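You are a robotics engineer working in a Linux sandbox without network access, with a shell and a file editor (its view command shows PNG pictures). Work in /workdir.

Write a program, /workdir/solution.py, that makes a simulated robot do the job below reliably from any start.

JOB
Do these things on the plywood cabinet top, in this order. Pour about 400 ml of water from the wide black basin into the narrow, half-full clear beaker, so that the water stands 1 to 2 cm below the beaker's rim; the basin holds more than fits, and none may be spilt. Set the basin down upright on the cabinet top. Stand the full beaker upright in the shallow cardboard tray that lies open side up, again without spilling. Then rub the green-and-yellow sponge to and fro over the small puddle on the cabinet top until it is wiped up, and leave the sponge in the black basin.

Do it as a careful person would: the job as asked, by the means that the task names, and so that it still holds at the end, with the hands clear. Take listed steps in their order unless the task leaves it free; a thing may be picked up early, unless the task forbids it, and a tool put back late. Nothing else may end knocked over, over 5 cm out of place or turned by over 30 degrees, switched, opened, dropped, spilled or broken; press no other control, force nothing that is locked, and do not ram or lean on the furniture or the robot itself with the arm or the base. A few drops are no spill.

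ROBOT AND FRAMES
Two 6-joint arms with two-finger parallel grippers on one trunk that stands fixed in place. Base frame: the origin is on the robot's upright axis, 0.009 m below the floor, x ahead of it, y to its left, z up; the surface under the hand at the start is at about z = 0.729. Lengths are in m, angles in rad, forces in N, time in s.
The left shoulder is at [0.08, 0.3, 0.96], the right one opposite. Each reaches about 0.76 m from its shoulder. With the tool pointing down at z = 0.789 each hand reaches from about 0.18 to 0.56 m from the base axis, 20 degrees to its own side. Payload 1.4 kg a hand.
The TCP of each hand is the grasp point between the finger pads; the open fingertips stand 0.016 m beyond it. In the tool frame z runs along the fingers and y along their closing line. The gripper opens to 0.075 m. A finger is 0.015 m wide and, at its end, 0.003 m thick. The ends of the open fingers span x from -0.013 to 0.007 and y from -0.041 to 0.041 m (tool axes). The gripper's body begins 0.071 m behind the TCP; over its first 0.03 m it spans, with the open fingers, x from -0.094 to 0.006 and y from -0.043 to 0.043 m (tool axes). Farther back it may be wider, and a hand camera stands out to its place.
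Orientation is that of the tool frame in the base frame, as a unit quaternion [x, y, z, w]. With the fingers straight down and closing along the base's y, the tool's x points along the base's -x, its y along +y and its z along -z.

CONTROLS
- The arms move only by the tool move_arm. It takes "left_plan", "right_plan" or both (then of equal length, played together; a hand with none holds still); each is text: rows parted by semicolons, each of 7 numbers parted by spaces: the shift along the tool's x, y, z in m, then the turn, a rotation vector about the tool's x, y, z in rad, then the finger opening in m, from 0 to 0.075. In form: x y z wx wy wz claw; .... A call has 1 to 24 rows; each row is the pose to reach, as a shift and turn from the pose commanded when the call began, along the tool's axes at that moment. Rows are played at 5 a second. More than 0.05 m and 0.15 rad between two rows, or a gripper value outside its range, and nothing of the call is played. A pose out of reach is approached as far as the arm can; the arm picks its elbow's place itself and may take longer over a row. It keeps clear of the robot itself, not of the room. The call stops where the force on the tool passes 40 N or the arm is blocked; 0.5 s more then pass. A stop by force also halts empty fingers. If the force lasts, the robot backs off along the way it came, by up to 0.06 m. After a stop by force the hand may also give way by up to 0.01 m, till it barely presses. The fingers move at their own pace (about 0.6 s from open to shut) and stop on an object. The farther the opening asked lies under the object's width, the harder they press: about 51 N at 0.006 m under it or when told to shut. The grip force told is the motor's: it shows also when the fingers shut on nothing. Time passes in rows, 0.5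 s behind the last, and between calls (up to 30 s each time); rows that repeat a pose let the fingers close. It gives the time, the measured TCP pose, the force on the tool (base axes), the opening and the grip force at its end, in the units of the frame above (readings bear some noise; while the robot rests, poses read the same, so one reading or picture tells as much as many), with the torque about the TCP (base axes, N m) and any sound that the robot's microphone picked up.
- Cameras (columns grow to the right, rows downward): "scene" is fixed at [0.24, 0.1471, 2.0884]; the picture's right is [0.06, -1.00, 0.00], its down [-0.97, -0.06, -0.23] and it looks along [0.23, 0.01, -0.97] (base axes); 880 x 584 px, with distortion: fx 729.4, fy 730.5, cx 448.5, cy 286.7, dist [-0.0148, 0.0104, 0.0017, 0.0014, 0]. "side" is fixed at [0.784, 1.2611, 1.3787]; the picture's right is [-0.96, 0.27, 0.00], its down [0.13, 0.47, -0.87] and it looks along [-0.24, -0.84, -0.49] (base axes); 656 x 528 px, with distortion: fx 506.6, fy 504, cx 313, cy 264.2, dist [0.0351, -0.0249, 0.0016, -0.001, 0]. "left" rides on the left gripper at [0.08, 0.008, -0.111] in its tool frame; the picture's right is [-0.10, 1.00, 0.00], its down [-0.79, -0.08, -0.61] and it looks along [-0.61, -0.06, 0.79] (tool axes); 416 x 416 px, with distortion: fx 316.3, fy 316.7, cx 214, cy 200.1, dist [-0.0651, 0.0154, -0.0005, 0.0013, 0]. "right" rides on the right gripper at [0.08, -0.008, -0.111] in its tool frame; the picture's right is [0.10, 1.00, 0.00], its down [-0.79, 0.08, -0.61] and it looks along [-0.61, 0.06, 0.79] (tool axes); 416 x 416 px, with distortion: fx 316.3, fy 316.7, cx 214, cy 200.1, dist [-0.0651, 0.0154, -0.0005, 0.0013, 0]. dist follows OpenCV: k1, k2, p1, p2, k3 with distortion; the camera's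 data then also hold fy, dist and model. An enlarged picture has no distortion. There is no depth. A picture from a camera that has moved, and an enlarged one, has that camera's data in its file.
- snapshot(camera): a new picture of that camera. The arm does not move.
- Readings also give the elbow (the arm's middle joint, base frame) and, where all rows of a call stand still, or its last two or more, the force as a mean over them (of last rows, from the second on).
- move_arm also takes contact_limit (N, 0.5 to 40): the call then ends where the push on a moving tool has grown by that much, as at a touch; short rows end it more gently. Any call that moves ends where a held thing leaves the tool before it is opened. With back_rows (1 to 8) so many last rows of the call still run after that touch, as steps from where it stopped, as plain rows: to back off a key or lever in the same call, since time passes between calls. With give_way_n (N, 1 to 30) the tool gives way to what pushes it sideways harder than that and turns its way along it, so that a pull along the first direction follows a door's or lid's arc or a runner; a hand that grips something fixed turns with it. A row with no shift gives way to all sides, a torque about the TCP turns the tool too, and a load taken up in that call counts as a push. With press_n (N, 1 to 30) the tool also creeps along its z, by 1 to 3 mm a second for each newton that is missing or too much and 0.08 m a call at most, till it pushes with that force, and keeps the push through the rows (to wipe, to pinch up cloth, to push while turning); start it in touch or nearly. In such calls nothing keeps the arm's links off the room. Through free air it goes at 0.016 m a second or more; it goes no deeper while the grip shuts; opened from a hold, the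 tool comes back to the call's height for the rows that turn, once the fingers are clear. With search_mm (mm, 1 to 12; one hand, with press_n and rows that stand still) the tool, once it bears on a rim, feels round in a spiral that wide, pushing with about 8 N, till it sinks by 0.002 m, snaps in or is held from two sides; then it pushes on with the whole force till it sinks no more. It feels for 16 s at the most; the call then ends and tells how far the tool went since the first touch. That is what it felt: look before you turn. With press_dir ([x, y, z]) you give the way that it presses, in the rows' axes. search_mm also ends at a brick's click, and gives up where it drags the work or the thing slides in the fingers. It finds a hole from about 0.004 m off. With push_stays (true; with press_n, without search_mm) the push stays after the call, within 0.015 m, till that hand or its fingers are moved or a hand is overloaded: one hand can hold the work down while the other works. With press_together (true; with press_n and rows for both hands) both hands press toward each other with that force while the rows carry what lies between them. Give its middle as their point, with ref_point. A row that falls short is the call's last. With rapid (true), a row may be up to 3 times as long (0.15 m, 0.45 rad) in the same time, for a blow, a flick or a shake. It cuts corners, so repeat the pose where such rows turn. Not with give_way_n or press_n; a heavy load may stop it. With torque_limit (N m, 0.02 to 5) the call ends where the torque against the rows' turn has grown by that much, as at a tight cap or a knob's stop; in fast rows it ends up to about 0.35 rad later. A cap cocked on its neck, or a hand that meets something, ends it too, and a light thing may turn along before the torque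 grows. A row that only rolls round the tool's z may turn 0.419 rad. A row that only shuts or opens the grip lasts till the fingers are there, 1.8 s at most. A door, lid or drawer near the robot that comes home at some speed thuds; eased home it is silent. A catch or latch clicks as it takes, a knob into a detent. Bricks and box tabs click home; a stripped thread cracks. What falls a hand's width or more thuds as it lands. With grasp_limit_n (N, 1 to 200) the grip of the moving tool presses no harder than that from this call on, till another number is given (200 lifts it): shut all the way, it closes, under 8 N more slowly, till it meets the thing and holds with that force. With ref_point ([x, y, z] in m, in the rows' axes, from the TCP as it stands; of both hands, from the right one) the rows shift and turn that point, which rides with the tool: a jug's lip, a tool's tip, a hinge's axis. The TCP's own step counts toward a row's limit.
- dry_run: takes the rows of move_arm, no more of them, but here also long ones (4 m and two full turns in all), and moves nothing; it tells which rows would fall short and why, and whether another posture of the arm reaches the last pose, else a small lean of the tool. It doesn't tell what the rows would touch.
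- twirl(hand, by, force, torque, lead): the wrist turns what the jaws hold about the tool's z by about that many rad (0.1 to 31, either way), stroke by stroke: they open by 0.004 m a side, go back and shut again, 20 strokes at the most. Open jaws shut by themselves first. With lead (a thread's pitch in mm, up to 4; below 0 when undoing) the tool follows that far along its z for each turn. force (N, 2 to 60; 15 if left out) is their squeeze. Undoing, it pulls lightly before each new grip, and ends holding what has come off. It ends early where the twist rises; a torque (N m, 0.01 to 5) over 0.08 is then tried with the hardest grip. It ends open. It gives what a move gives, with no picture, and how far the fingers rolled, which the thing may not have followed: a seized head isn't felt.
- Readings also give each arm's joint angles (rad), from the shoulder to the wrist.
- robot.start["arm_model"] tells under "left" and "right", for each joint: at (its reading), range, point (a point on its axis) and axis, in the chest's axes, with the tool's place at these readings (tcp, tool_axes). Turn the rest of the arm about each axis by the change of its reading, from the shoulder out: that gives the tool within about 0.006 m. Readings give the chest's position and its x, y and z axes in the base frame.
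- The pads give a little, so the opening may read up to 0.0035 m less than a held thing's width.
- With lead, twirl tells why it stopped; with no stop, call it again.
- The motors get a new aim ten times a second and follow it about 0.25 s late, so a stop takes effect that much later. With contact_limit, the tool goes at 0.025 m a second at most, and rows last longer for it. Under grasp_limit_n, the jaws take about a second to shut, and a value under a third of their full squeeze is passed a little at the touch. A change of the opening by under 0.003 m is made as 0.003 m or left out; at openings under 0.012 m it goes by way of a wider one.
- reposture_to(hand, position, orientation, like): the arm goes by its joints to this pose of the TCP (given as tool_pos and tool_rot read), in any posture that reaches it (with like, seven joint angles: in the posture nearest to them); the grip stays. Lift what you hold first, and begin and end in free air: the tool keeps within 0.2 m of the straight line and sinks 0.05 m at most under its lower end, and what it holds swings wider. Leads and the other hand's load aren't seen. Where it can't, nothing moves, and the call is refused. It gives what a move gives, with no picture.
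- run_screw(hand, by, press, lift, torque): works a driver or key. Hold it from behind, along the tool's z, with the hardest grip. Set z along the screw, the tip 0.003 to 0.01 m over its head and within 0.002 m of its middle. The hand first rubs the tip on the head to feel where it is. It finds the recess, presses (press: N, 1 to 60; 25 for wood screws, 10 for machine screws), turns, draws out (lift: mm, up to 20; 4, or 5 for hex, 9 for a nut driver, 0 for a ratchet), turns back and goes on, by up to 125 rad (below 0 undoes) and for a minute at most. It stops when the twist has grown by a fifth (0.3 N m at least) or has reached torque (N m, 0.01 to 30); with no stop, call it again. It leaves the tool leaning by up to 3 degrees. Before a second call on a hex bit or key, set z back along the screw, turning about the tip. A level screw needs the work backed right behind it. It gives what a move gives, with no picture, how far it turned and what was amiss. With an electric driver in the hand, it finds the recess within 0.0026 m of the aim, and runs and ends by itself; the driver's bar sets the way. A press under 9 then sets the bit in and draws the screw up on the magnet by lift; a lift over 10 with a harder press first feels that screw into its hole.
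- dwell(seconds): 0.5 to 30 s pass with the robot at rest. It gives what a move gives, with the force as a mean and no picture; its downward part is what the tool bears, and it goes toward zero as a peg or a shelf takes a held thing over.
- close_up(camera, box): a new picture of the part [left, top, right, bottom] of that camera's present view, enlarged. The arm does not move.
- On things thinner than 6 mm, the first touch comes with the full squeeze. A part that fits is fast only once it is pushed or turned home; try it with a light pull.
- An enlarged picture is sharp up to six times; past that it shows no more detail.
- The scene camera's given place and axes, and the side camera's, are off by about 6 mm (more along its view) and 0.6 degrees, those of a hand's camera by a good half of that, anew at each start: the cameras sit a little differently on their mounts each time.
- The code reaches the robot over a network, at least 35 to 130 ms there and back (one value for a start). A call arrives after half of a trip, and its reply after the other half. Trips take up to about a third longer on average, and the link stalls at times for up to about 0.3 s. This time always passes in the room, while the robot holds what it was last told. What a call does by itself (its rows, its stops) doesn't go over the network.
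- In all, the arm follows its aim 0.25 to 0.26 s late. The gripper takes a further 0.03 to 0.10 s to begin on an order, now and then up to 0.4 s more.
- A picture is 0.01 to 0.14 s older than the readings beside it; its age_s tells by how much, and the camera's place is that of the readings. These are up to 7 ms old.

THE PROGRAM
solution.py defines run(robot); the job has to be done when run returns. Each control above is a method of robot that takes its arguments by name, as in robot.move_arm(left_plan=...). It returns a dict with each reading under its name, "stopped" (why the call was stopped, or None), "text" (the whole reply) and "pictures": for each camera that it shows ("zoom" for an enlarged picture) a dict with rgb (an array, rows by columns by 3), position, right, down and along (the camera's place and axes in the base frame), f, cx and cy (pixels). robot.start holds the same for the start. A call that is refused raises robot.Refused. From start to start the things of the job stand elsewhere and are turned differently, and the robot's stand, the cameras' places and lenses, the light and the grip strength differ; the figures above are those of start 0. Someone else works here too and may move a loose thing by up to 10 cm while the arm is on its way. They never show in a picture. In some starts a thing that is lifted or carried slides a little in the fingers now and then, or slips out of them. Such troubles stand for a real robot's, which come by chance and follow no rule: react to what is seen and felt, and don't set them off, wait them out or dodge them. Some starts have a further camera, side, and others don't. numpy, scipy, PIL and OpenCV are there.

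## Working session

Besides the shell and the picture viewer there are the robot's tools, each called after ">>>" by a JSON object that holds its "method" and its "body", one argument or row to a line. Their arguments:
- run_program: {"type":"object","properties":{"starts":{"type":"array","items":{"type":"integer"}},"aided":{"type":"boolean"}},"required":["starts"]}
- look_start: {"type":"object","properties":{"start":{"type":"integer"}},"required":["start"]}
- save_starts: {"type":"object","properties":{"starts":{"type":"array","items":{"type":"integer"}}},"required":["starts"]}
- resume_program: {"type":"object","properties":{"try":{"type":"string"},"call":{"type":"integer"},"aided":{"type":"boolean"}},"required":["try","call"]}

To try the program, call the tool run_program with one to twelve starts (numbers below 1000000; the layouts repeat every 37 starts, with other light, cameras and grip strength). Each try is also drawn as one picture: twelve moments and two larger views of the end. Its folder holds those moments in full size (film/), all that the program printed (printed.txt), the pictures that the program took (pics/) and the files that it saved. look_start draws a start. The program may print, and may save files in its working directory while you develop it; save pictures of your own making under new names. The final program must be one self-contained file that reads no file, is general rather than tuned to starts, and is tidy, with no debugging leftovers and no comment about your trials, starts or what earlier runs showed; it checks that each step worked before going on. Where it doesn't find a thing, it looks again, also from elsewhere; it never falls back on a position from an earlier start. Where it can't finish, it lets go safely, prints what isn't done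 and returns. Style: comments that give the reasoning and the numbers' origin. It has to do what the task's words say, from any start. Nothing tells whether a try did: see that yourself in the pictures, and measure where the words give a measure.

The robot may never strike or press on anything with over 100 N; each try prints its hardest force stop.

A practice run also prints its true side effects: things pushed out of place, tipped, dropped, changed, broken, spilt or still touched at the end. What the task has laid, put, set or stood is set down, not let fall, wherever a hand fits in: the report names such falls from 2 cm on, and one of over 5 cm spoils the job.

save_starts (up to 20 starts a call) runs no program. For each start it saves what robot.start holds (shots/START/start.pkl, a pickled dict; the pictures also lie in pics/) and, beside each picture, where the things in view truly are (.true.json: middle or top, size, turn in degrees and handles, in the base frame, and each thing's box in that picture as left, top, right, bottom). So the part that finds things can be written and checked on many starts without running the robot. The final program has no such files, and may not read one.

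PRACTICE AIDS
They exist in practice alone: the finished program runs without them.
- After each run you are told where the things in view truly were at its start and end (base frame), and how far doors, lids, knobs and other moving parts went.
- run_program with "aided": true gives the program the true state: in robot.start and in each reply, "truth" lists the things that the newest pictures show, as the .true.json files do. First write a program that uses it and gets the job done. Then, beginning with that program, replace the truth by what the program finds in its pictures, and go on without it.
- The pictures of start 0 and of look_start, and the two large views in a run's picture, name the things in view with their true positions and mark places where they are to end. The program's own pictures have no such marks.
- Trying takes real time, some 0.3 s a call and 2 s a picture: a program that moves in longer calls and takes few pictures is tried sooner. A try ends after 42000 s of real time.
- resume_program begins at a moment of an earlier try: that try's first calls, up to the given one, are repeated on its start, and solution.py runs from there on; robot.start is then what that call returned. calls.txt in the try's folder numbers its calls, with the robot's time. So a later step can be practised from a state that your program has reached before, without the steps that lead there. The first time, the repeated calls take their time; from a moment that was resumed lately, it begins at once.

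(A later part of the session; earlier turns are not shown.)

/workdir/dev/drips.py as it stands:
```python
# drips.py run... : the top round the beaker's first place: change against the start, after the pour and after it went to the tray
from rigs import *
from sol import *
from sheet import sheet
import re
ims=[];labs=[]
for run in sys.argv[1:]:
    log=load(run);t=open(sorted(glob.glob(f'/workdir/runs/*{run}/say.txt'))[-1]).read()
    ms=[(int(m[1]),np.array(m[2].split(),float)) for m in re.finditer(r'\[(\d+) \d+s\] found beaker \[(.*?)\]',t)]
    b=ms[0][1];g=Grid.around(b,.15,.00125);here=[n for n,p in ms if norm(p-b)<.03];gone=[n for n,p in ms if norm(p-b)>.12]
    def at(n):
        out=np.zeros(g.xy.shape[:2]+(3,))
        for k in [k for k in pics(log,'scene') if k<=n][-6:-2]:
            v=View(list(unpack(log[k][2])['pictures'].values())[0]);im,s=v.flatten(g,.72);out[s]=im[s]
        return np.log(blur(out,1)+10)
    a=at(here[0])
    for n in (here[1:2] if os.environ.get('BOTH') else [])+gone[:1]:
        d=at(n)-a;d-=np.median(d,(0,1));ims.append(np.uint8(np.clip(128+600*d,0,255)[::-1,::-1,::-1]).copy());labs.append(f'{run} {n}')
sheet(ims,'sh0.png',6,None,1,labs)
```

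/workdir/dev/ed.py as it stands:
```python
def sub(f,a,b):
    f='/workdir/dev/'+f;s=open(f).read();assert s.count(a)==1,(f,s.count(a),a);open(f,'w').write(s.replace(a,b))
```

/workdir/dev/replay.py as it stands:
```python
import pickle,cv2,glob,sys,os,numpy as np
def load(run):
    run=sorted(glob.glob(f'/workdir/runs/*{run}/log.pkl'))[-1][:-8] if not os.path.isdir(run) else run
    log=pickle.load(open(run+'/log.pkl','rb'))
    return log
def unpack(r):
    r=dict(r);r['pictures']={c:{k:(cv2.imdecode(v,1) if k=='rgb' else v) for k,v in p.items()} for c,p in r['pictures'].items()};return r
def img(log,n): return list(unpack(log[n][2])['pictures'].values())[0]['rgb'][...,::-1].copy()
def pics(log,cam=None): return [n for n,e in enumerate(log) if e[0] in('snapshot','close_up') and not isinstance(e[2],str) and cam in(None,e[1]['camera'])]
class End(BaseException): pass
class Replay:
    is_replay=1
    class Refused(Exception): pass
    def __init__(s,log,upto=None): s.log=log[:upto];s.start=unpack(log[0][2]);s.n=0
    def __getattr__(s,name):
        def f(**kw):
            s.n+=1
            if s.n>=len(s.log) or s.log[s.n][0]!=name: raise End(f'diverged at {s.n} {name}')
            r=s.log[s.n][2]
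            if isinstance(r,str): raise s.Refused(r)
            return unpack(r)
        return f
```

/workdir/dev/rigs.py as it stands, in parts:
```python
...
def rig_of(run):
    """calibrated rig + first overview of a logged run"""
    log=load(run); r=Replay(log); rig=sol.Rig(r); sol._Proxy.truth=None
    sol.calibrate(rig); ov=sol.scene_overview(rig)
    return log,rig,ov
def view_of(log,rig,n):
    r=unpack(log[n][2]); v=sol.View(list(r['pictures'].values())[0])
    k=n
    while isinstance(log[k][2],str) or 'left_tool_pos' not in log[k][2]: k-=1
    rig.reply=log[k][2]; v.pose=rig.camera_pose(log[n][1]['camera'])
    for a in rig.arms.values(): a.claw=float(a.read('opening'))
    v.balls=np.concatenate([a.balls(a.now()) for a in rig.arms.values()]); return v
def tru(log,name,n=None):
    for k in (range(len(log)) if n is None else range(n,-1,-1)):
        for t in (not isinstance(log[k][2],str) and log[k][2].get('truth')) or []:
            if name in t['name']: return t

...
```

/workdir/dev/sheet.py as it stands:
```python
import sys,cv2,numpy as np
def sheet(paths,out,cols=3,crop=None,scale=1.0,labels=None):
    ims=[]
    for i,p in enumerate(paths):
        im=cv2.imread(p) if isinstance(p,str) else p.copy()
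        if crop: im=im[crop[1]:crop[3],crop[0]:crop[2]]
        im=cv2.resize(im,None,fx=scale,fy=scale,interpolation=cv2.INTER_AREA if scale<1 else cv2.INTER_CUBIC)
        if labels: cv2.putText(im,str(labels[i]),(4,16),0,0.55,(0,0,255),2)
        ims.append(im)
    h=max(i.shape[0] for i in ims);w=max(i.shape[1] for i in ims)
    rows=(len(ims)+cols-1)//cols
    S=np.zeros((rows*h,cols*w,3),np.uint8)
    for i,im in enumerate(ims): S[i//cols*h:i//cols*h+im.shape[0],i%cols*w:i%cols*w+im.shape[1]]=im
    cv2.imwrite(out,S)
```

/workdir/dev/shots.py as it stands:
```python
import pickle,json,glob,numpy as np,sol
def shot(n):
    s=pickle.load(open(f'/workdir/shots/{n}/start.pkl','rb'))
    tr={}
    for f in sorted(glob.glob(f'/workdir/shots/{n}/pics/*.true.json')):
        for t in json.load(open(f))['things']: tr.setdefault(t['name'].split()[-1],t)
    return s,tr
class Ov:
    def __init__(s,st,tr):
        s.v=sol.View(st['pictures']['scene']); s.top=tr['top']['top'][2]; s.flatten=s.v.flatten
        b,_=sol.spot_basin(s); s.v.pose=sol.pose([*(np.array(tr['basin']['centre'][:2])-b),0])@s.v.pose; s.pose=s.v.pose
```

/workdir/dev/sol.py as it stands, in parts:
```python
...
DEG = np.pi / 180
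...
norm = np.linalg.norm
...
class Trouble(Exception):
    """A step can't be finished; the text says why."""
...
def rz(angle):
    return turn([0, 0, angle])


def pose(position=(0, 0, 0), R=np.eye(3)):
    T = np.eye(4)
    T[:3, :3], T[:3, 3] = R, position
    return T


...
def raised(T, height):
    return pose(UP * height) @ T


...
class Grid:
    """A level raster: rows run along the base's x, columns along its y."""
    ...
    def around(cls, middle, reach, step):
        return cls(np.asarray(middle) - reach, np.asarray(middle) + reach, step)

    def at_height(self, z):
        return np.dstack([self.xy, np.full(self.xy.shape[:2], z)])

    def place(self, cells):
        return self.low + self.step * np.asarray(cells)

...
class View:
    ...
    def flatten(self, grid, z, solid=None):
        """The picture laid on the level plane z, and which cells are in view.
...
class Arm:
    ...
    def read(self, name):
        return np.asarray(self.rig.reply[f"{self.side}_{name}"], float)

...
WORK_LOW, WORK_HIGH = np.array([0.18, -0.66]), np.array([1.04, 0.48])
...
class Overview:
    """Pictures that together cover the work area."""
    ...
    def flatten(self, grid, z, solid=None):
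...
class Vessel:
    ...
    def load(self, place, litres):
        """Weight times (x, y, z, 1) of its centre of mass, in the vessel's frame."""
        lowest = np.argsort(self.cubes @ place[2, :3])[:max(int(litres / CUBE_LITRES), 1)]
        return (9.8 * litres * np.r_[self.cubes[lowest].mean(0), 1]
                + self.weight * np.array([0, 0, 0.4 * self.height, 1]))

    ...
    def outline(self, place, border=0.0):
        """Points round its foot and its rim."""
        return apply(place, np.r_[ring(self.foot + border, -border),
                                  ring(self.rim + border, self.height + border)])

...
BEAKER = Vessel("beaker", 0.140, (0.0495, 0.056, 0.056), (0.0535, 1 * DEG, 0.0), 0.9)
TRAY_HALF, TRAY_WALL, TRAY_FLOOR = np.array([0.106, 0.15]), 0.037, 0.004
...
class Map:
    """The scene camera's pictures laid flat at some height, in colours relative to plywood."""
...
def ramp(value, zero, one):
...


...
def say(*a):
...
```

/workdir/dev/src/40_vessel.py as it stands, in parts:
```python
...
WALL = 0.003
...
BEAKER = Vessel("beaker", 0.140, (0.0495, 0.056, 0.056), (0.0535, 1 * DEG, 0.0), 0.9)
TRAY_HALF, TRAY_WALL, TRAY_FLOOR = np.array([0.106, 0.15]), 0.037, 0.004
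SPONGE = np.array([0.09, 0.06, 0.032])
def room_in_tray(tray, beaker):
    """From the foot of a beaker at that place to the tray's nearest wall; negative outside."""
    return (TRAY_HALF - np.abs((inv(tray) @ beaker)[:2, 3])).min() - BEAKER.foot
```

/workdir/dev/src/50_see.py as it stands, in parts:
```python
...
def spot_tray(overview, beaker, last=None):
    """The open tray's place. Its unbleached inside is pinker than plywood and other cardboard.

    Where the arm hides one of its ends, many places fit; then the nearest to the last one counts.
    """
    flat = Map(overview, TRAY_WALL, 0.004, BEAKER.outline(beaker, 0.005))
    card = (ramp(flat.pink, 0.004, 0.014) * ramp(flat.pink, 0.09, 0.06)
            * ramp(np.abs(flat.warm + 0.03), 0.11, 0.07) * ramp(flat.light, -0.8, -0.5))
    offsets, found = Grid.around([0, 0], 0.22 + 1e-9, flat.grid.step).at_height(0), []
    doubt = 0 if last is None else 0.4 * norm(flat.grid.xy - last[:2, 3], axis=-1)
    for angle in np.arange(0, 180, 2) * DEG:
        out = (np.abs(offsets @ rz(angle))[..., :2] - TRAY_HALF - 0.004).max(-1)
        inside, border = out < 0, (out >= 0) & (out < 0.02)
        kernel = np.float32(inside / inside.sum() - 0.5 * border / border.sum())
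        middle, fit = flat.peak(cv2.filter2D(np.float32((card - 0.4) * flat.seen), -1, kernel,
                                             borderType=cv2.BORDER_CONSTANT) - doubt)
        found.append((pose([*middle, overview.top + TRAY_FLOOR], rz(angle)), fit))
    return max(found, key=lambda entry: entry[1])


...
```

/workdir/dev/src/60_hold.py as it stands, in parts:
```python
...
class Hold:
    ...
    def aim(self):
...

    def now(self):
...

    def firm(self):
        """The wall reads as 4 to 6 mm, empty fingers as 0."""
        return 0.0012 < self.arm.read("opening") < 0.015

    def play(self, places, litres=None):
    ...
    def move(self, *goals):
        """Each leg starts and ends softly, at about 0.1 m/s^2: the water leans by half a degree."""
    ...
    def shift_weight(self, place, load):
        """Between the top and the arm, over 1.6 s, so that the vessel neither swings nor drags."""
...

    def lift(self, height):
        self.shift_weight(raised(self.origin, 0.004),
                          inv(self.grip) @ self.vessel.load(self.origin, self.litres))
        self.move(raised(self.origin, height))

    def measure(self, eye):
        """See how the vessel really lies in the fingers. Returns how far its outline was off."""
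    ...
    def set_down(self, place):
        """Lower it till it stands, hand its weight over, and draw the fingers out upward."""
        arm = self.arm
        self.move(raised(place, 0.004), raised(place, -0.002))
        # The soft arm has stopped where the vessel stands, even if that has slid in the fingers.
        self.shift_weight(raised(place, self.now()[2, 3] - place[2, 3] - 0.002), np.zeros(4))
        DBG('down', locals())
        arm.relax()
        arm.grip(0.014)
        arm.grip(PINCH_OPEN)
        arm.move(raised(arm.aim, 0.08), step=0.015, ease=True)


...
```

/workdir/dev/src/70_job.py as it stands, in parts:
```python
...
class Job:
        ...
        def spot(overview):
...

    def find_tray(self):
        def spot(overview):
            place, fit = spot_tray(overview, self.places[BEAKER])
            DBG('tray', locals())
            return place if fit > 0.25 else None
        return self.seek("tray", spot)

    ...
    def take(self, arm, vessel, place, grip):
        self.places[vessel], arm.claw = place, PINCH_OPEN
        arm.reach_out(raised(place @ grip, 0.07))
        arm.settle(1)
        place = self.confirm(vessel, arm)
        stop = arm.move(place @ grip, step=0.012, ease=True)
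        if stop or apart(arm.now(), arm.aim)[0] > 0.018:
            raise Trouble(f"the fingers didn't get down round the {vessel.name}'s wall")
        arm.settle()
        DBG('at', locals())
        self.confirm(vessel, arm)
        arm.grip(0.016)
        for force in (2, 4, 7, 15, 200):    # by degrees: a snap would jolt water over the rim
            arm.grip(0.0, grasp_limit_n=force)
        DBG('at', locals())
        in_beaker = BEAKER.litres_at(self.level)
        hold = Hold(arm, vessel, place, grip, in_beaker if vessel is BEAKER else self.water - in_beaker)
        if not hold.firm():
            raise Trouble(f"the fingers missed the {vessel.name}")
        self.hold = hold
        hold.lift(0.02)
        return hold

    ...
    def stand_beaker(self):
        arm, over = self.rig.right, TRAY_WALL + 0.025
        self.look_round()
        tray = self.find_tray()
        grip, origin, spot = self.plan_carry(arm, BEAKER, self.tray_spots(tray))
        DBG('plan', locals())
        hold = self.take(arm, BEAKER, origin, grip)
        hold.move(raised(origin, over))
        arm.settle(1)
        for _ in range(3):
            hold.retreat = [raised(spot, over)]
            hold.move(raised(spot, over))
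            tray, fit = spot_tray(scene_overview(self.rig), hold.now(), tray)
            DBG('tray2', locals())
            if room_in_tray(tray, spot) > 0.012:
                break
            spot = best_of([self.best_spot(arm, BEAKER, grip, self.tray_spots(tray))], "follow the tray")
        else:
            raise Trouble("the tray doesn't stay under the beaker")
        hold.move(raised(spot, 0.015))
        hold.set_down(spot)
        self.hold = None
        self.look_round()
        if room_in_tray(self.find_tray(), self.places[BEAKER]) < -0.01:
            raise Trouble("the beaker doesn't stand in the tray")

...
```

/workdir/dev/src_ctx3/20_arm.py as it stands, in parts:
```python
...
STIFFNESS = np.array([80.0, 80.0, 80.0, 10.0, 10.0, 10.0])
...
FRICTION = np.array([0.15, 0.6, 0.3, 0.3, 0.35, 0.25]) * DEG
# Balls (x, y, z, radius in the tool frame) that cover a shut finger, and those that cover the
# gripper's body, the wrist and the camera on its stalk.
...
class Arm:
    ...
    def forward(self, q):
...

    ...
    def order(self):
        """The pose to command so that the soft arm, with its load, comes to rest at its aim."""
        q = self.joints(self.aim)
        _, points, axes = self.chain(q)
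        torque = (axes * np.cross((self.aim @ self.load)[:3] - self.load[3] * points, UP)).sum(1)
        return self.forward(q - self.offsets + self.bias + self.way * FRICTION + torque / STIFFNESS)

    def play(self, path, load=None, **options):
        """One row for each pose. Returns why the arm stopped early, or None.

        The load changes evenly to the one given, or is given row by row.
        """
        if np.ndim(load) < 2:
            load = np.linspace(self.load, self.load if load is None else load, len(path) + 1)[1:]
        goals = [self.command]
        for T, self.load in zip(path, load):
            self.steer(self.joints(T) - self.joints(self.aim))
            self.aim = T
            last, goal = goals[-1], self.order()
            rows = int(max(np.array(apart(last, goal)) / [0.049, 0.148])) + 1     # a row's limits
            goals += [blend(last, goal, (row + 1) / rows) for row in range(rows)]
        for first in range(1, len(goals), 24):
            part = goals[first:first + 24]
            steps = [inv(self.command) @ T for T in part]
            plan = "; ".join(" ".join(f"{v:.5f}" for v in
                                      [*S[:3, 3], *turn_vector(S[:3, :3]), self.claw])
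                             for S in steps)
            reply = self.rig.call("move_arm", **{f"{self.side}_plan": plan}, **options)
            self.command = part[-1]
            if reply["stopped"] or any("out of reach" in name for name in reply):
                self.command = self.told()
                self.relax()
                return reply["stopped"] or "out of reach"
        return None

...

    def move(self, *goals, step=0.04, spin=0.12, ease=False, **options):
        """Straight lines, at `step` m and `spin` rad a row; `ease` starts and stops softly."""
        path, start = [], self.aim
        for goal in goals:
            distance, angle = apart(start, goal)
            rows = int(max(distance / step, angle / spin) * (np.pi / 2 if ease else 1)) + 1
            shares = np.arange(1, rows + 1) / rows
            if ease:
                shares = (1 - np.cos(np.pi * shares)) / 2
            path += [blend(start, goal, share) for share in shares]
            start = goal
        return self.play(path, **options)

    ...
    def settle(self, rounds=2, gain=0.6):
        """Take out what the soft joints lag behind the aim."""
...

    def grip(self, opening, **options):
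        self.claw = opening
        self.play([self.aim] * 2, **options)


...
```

```bash
cd /workdir/dev; cat > c_tr.py <<'E'
# cache card maps for all logged tray looks and all saved starts
from rigs import *
from sol import *
from shots import *
import re
def card_of(ov,b):
    flat=Map(ov,TRAY_WALL,.004,BEAKER.outline(b,.005))
    return (ramp(flat.pink, 0.004, 0.014) * ramp(flat.pink, 0.09, 0.06)* ramp(np.abs(flat.warm + 0.03), 0.11, 0.07) * ramp(flat.light, -0.8, -0.5)),flat.seen
f='/tmp/cards.pkl';C=pickle.load(open(f,'rb')) if os.path.exists(f) else {}
for d in sorted(glob.glob('/workdir/runs/01[3-9]*/say.txt')):
    run=d.split('/')[-2]
    if run in C: continue
    t=open(d).read();ms=list(re.finditer(r'\[(\d+) \d+s\] (tray2?) \[(.*?)\]',t));C[run]=[]
    if not ms: continue
    try: log,rig,ov=rig_of(run)
    except BaseException as e: print(run,e);continue
    for m in ms[:9]:
        n=int(m[1]);ks=[k for k in pics(log,'scene') if k<=n];ks=ks[-4:] if m[2]=='tray2' else ks[-6:-2]
        ov=Overview(rig.top,[view_of(log,rig,k) for k in ks]);b=pose(np.array(tru(log,'beaker',n)['centre'])-[0,0,.073])
        C[run].append((m[2]+' %d'%n,*card_of(ov,b),tru(log,'hollow',n)))
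if 'shots' not in C:
    C['shots']=[]
    for n in range(40):
        st,tr=shot(n);C['shots'].append(('tray %d'%n,*card_of(Ov(st,tr),pose(np.array(tr['beaker']['centre'])-[0,0,.07])),tr['hollow']))
pickle.dump(C,open(f,'wb'));print({k:len(v) for k,v in C.items()})
E
python3 c_tr.py; cat > t_tr3.py <<'E'
from sol import *
import pickle,sys
C=pickle.load(open('/tmp/cards.pkl','rb'));g=Grid(WORK_LOW,WORK_HIGH,.004);off=Grid.around([0,0],.24+1e-9,.004).at_height(0)
for grow,gap,wid,wb,zero in (((.004,.004),0,.02,.5,.4),((.014,.008),0,.02,.5,.4),((.014,.008),.006,.02,.5,.4),((.014,.008),.006,.03,.3,.5),((.014,.008),.006,.03,.2,.4),((.018,.01),.006,.03,.3,.4)):
    A=np.arange(0,180,4)*DEG;K=[]
    for a in A:
        out=(np.abs(off@rz(a))[...,:2]-TRAY_HALF-grow).max(-1);i,b=out<0,(out>=gap)&(out<gap+wid);K.append(np.float32(i/i.sum()-wb*b/b.sum()))
    res={'tray':[],'tray2':[]}
    for run in C:
        for tag,card,seen,t in C[run]:
            S=np.array([cv2.filter2D(np.float32((card-zero)*seen),-1,k,borderType=cv2.BORDER_CONSTANT) for k in K])
            d=norm(g.xy-t['top'][:2],axis=-1)[None];da=np.abs((A/DEG-t['yaw']+90)%180-90)[:,None,None]
            good=(d<.03)&(da<12);k=np.unravel_index(S.argmax(),S.shape)
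            res[tag.split()[0]].append((round(float(S[good].max()-S[~good].max()),3),run[-7:]+tag[-4:],S.max(),d[0][k[1:]]))
    print(grow,gap,wid,wb,zero)
    for k,r in res.items(): r.sort();print('  ',k,len(r),[x[:2] for x in r[:4]],'minfit %.2f err med %.3f 90%% %.3f'%(min(x[2] for x in r),np.median([x[3] for x in r]),np.percentile([x[3] for x in r],90)))
E
python3 t_tr3.py | tr -d "'"
```

```text
{'013_start0': 1, '013_start1': 1, '013_start13': 1, '013_start2': 1, '013_start3': 1, '013_start6': 0, '016_start10': 3, '016_start11': 3, '016_start2': 9, '016_start4': 3, '016_start5': 4, '016_start7': 5, '016_start8': 9, '016_start9': 8, '018_start10': 3, '018_start12': 3, '018_start14': 7, '018_start15': 3, '018_start16': 3, '018_start8': 3, 'shots': 40}
(0.004, 0.004) 0 0.02 0.5 0.4
   tray 86 [(-0.09, shotsy 34), (-0.082, shotsy 15), (-0.078, start14 150), (-0.078, start14 160)] minfit 0.33 err med 0.013 90% 0.055
   tray2 25 [(-0.01, _start8 199), (-0.007, _start8 264), (0.001, _start8 204), (0.002, _start7 142)] minfit 0.21 err med 0.016 90% 0.018
(0.014, 0.008) 0 0.02 0.5 0.4
   tray 86 [(-0.003, shotsy 34), (0.003, shotsy 23), (0.007, shotsy 14), (0.008, shotsy 37)] minfit 0.35 err med 0.005 90% 0.010
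   tray2 25 [(0.003, _start8 204), (0.008, _start8 135), (0.008, _start8 142), (0.014, _start9 145)] minfit 0.25 err med 0.006 90% 0.010
(0.014, 0.008) 0.006 0.02 0.5 0.4
   tray 86 [(0.001, shotsy 23), (0.011, shotsy 34), (0.013, shotsy 14), (0.016, shotsay 7)] minfit 0.36 err med 0.004 90% 0.007
   tray2 25 [(0.007, _start8 204), (0.007, _start9 145), (0.008, _start8 135), (0.01, _start8 142)] minfit 0.26 err med 0.005 90% 0.011
(0.014, 0.008) 0.006 0.03 0.3 0.5
   tray 86 [(-0.002, shotsy 23), (0.005, shotsy 14), (0.008, shotsay 7), (0.012, shotsy 34)] minfit 0.22 err med 0.004 90% 0.009
   tray2 25 [(0.003, _start9 145), (0.009, _start8 142), (0.009, _start8 204), (0.01, _start8 135)] minfit 0.20 err med 0.005 90% 0.014
(0.014, 0.008) 0.006 0.03 0.2 0.4
   tray 86 [(-0.001, shotsy 23), (0.006, shotsy 14), (0.008, shotsay 7), (0.011, shotsy 34)] minfit 0.25 err med 0.004 90% 0.009
   tray2 25 [(0.008, _start8 135), (0.008, _start8 142), (0.008, _start8 204), (0.012, _start8 264)] minfit 0.19 err med 0.005 90% 0.013
(0.018, 0.01) 0.006 0.03 0.3 0.4
   tray 86 [(-0.001, shotsy 23), (0.005, shotsay 7), (0.006, shotsy 14), (0.013, shotsy 24)] minfit 0.27 err med 0.004 90% 0.007
   tray2 25 [(0.005, _start9 145), (0.009, _start8 135), (0.009, _start8 142), (0.009, _start8 204)] minfit 0.21 err med 0.006 90% 0.014
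```

```bash
cd /workdir/dev; cat > t_tr4.py <<'E'
from sol import *
from shots import *
from sheet import sheet
C=pickle.load(open('/tmp/cards.pkl','rb'));g=Grid(WORK_LOW,WORK_HIGH,.004);ims=[];labs=[]
for n in (23,34,7,24):
    tag,card,seen,t=C['shots'][n];st,tr=shot(n);im,_=Ov(st,tr).flatten(g,t['top'][2]+.034)
    ims+=[np.uint8(x[:160,:170][::-1,::-1,::-1]).copy() for x in (im,np.dstack([card*255]*3))];labs+=['',n]
sheet(ims,'sh0.png',8,None,1.1,labs)
E
python3 t_tr4.py
```

```text
(no output)
```

View /workdir/dev/sh0.png

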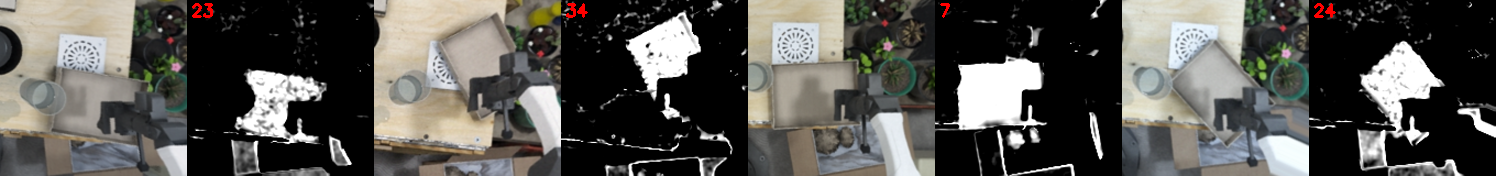

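```bash
cd /workdir/dev; cat > p.py <<'E'
from ed import sub
sub('src/50_see.py','''        out = (np.abs(offsets @ rz(angle))[..., :2] - TRAY_HALF - 0.004).max(-1)
        inside, border = out < 0, (out >= 0) & (out < 0.02)''','''        out = (np.abs(offsets @ rz(angle))[..., :2] - TRAY_OUTSIDE / 2).max(-1)
        inside, border = out < 0, (out >= 0.006) & (out < 0.026)''')
sub('src/50_see.py','0.22 + 1e-9','0.24 + 1e-9')
sub('src/40_vessel.py','''TRAY_HALF, TRAY_WALL, TRAY_FLOOR = np.array([0.106, 0.15]), 0.037, 0.004''','''TRAY_INSIDE, TRAY_OUTSIDE = np.array([0.212, 0.3]), np.array([0.24, 0.316])
TRAY_WALL, TRAY_FLOOR = 0.037, 0.004''')
sub('src/40_vessel.py','(TRAY_HALF - np.abs','(TRAY_INSIDE / 2 - np.abs')
sub('src/70_job.py','''        arm.grip(0.016)
        for force in (2, 4, 7, 15, 200):    # by degrees: a snap would jolt water over the rim
            arm.grip(0.0, grasp_limit_n=force)
''','''        for opening in (0.02, 0.012, 0.0):      # by degrees: a snap would jolt water over the rim
            arm.grip(opening)
''')
sub('src/20_arm.py','''    def grip(self, opening, **options):
        self.claw = opening
        self.play([self.aim] * 2, **options)''','''    def grip(self, opening):
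        self.claw = opening
        self.play([self.aim] * 2)''')
sub('src/20_arm.py','def play(self, path, load=None, **options):','def play(self, path, load=None):')
sub('src/20_arm.py','plan}, **options)','plan})')
sub('src/20_arm.py','ease=False, **options):','ease=False):')
sub('src/20_arm.py','return self.play(path, **options)','return self.play(path)')
sub('src/60_hold.py','''        """The wall reads as 4 to 6 mm, empty fingers as 0."""
        return 0.0012 < self.arm.read("opening") < 0.015
''','''        """A curved wall between the flat fingers reads as 3 to 10 mm, empty fingers as 0."""
        return 0.0012 < self.arm.read("opening") < 0.015

    def stands(self):
        """Relieved of the weight, the soft arm stays well above its aim."""
        return self.arm.now()[2, 3] - self.arm.aim[2, 3] > 0.012

    def check_grip(self):
        """After a slip the fingers may have caught the rim again; then it is put down on the spot.

        The narrow fingertips feel nothing of the beaker's curve, only its wall's thickness.
        """
        if self.stands() or (self.vessel is BEAKER and self.arm.read("opening") < WALL + 0.0005):
            self.origin = raised(self.aim(), self.origin[2, 3] - self.aim()[2, 3])
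            self.retreat = []
            raise Trouble(f"the {self.vessel.name} has slid down in the fingers")
''')
sub('src/60_hold.py','''        self.move(raised(self.origin, height))
''','''        self.move(raised(self.origin, height))
        self.check_grip()
''')
sub('src/60_hold.py','''        arm = self.arm
        self.move(raised(place, 0.004), raised(place, -0.002))
        # The soft arm has stopped where the vessel stands, even if that has slid in the fingers.
        self.shift_weight(raised(place, self.now()[2, 3] - place[2, 3] - 0.002), np.zeros(4))
''','''        arm, height = self.arm, self.aim()[2, 3] - place[2, 3]
        while height > -0.002 and not self.stands():        # sooner, if it has slid in the fingers
            height = max(height - 0.009, -0.002)
            self.move(raised(place, height))
        height += arm.now()[2, 3] - arm.aim[2, 3]
        self.shift_weight(raised(place, height - 0.003), np.zeros(4))
''')
sub('src/70_job.py','''        hold.move(raised(origin, over))
        arm.settle(1)
''','''        hold.move(raised(origin, over))
        hold.check_grip()
        arm.settle(1)
''')
sub('src/70_job.py','''            hold.move(raised(spot, over))
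''','''            hold.move(raised(spot, over))
            hold.check_grip()
''')
sub('src/70_job.py','''        if room_in_tray(self.find_tray(), self.places[BEAKER]) < -0.01:''','''        if room_in_tray(self.find_tray(tray), self.places[BEAKER]) < -0.01:''')
sub('src/70_job.py','def find_tray(self):','def find_tray(self, last=None):')
sub('src/70_job.py','spot_tray(overview, self.places[BEAKER])','spot_tray(overview, self.places[BEAKER], last)')
E
python3 p.py; ./mk.sh; for s in 8 10 12 15 16; do echo $s; ./s.sh $s | grep -E "DIP|inbasin|TROUB|down|WET|stow| sponge \[|reach" | cut -c1-125; done; python3 drips.py start8 start10 start12 start14 start15 start16
```

```text
8
[76 120s] DIP litres 0.655 wanted 0.263 poured 0.251 infer 104.5 tilts [29.5 52.8 39.8] 18
[85 132s] DIP litres 0.404 wanted 0.173 poured 0.168 infer 124.5 tilts [39.3 62.8 48.6] 18
[99 151s] down lag [-0.2 1.2 1.1] [0.1 -0.5 -0.] o 0.0091 F [-0.8 -0.7 1.1]
[139 210s] down lag [-5.7 -4. -4.3] [-0.9 1.3 -0.6] o 0.0065 F [1.1 -0.8 -2.9]
[154 229s] sponge [0.4089 0.1746] hand-scene [2.1 1.3] [-3.1 0.6]
[160 237s] best reach the puddle 0.92
[176 266s] WET cm2 0.0 
[176 266s] best reach into the basin 0.54
[181 278s] stow h 38.3 pitch 25 lag [-0.2 1.4 1.1] [0. -0. 0.2] o 0.0331 F [-0.8 0. 2.6]
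[191 286s] inbasin [1.14 0.31]
10
[79 114s] DIP litres 0.697 wanted 0.262 poured 0.208 infer 99.5 tilts [28. 50.5 37.8] 18
[91 128s] DIP litres 0.45 wanted 0.214 poured 0.222 infer 126.0 tilts [37.2 62.5 48.3] 19
[105 147s] down lag [-0.3 1.5 -0.7] [0.6 0.2 -0.] o 0.0034 F [7.7 -0.7 0.3]
[145 201s] down lag [-2.5 -2.1 -1.8] [-0.1 0.4 -0.4] o 0.0061 F [-9.2 2. -2.4]
[160 220s] sponge [0.4771 0.1921] hand-scene [-0.2 0.9] [-0.9 2.1]
[166 227s] best reach the puddle 1.0
[182 254s] WET cm2 0.0 
[182 254s] best reach into the basin 0.43
[187 266s] stow h 54.3 pitch 40 lag [1.3 -0.5 -2.] [-0.1 0.2 0.2] o 0.0327 F [1.6 1.1 1.5]
[197 275s] inbasin [1.17 1.03]
12
[76 119s] DIP litres 0.67 wanted 0.259 poured 0.206 infer 99.8 tilts [29. 51.7 38.9] 18
[85 131s] DIP litres 0.426 wanted 0.212 poured 0.222 infer 126.3 tilts [38.2 64.2 49.7] 19
[99 152s] down lag [1.3 0.7 0.8] [0.4 -0.6 -0.1] o 0.0086 F [2.2 -1.4 1.9]
[139 213s] down lag [-8.9 -3.6 -7.7] [-0.9 1.5 0.2] o 0.0059 F [-3.2 -0.3 -5.6]
[154 233s] sponge [0.3896 0.2641] hand-scene [-1.4 0.9] [-1.4 3.1]
[160 240s] best reach the puddle 1.0
[177 274s] WET cm2 0.0 
[177 274s] best reach into the basin 0.36
[182 286s] stow h 68.4 pitch 50 lag [2.3 0.5 2.6] [-0. -0.2 -0.2] o 0.0329 F [0.2 0.3 2.]
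[192 295s] inbasin [1.17 1.07]
15
[76 119s] DIP litres 0.651 wanted 0.262 poured 0.264 infer 106.3 tilts [29.6 52.9 39.9] 18
[85 131s] DIP litres 0.387 wanted 0.156 poured 0.171 infer 126.8 tilts [39.9 62.6 48.6] 18
[96 149s] down lag [0.2 0.4 0.6] [-0.1 -0.1 -0.2] o 0.0081 F [0.8 -0.3 1.3]
[136 207s] down lag [-5.4 -2. -4.9] [-0.3 1.1 -0.3] o 0.0046 F [0. 0.7 -4.7]
[151 227s] sponge [0.4102 0.1646] hand-scene [1.3 3.7] [-2.8 0.6]
[159 237s] best reach the puddle 1.0
[175 265s] WET cm2 0.0 
[175 265s] best reach into the basin 0.49
[180 278s] stow h 43.4 pitch 35 lag [-0.9 -1.5 2.1] [-0.1 0.1 -0.1] o 0.0333 F [2.1 -1.2 1.1]
[190 288s] inbasin [1.13 1.12]
16
[79 120s] DIP litres 0.678 wanted 0.254 poured 0.219 infer 102.3 tilts [28.7 51.1 38.4] 18
[91 134s] DIP litres 0.439 wanted 0.191 poured 0.195 infer 125.5 tilts [37.7 61.7 47.6] 19
[105 153s] down lag [-1.8 1.2 -1.3] [0.6 0.3 -0.3] o 0.0082 F [-9.5 1.5 0.8]
[145 212s] down lag [-1.1 -3.4 -2.4] [-0.6 0.2 -0.4] o 0.0062 F [-2.2 0.9 -2.1]
[160 230s] sponge [0.407 0.1841] hand-scene [-0.3 -1.1] [-0. 3.1]
[166 238s] best reach the puddle 1.0
[182 262s] WET cm2 0.0 
[182 262s] best reach into the basin 0.37
[187 275s] stow h 65.6 pitch 45 lag [1. 1.7 1.5] [0.3 0.1 0.1] o 0.0335 F [-2. 1. 2.3]
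[197 284s] inbasin [1.16 1.01]
```

View /workdir/dev/sh0.png

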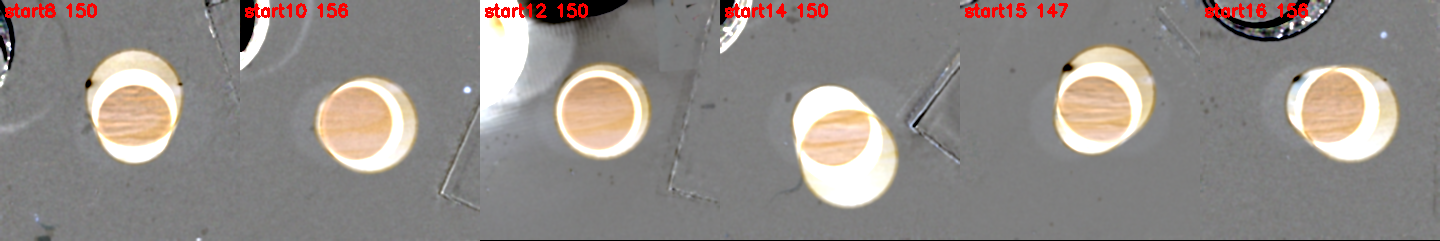

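```bash
cd /workdir/dev; cat > t_ht.py <<'E'
from replay import *
for d in sorted(glob.glob('/workdir/runs/%s*'%sys.argv[1])):
    log=load(d);top=[t for t in log[0][2]['truth'] if 'plywood' in t['name']][0]['top'][2];out=[];on=0
    for n,(nm,kw,r) in enumerate(log):
        if nm!='move_arm' or 'right_plan' not in kw: continue
        claw=float(kw['right_plan'].split()[-1]);t=[t for t in r['truth'] if 'beaker' in t['name']]
        if claw==0: on=1
        if on and t: out.append('%d/%d°/%d'%(round((t[0]['centre'][2]-.07-top)*1e3),t[0]['tilt'],r['right_wrist_force'][2]))
        if on and claw>.03: break
    print(d.split('start')[1],*out)
E
python3 t_ht.py 018
```

```text
10 0/0°/1 0/0°/1 0/0°/1 0/0°/1 0/0°/2 0/0°/-11 13/1°/-12 57/1°/-12 62/0°/-10 75/1°/-10 30/1°/-6 14/3°/-7 7/3°/-7 5/2°/-2 3/1°/0 3/1°/0
12 0/0°/0 0/0°/0 0/0°/0 0/0°/0 1/0°/0 2/1°/-9 12/1°/-14 56/1°/-13 59/1°/-13 73/1°/-9 30/1°/-8 20/1°/-7 14/1°/-7 5/1°/-5 4/0°/0 4/0°/0
14 0/0°/0 0/0°/2 0/0°/2 1/0°/1 1/1°/0 1/1°/-11 16/1°/-12 57/1°/-12 61/1°/-12 69/2°/-10 26/2°/-7 14/2°/-7 9/2°/-5 5/1°/-3 4/1°/0 4/1°/0
15 1/0°/0 1/0°/0 1/0°/0 1/0°/1 1/0°/0 1/1°/-12 17/1°/-13 57/1°/-13 61/1°/-12 73/1°/-10 30/1°/-5 19/1°/-6 11/1°/-7 5/1°/-4 4/0°/0 4/0°/0
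16 0/0°/2 0/0°/2 0/0°/3 0/0°/1 0/0°/2 1/0°/-10 10/0°/-13 54/0°/-12 60/1°/-9 66/1°/-9 22/1°/-7 12/1°/-6 7/2°/-7 5/1°/-2 4/0°/0 4/0°/0
8 1/0°/1 1/0°/2 1/0°/1 1/0°/2 1/0°/1 1/0°/-9 11/1°/-12 53/1°/-13 58/1°/-12 70/1°/-10 26/1°/-7 14/1°/-8 9/1°/-6 5/0°/-2 5/0°/0 5/0°/0
```

```bash
cd /workdir/dev; cat > p.py <<'E'
from ed import sub
sub('src/20_arm.py','''        return self.forward(q - self.offsets + self.bias + self.way * FRICTION + torque / STIFFNESS)''','''        sag = torque / STIFFNESS
        friction = self.way * (FRICTION + GEAR_LOSS * np.abs(sag))
        return self.forward(q - self.offsets + self.bias + sag + friction)''')
sub('src/20_arm.py','''# Balls (x, y, z, radius in''','''# It grows with the load: a weight reads heavier going up, and lighter going down, by this share.
GEAR_LOSS = 0.12
# Balls (x, y, z, radius in''')
sub('src/60_hold.py','self.arm.aim[2, 3] > 0.012','self.arm.aim[2, 3] > 0.016')
sub('src/60_hold.py','raised(place, height - 0.003)','raised(place, max(height - 0.009, -0.003))')
sub('src/70_job.py','''        hold.check_grip()
        arm.settle(1)
''','''        hold.check_grip()
''')
E
python3 p.py; ./mk.sh
```

```text
(no output)
```

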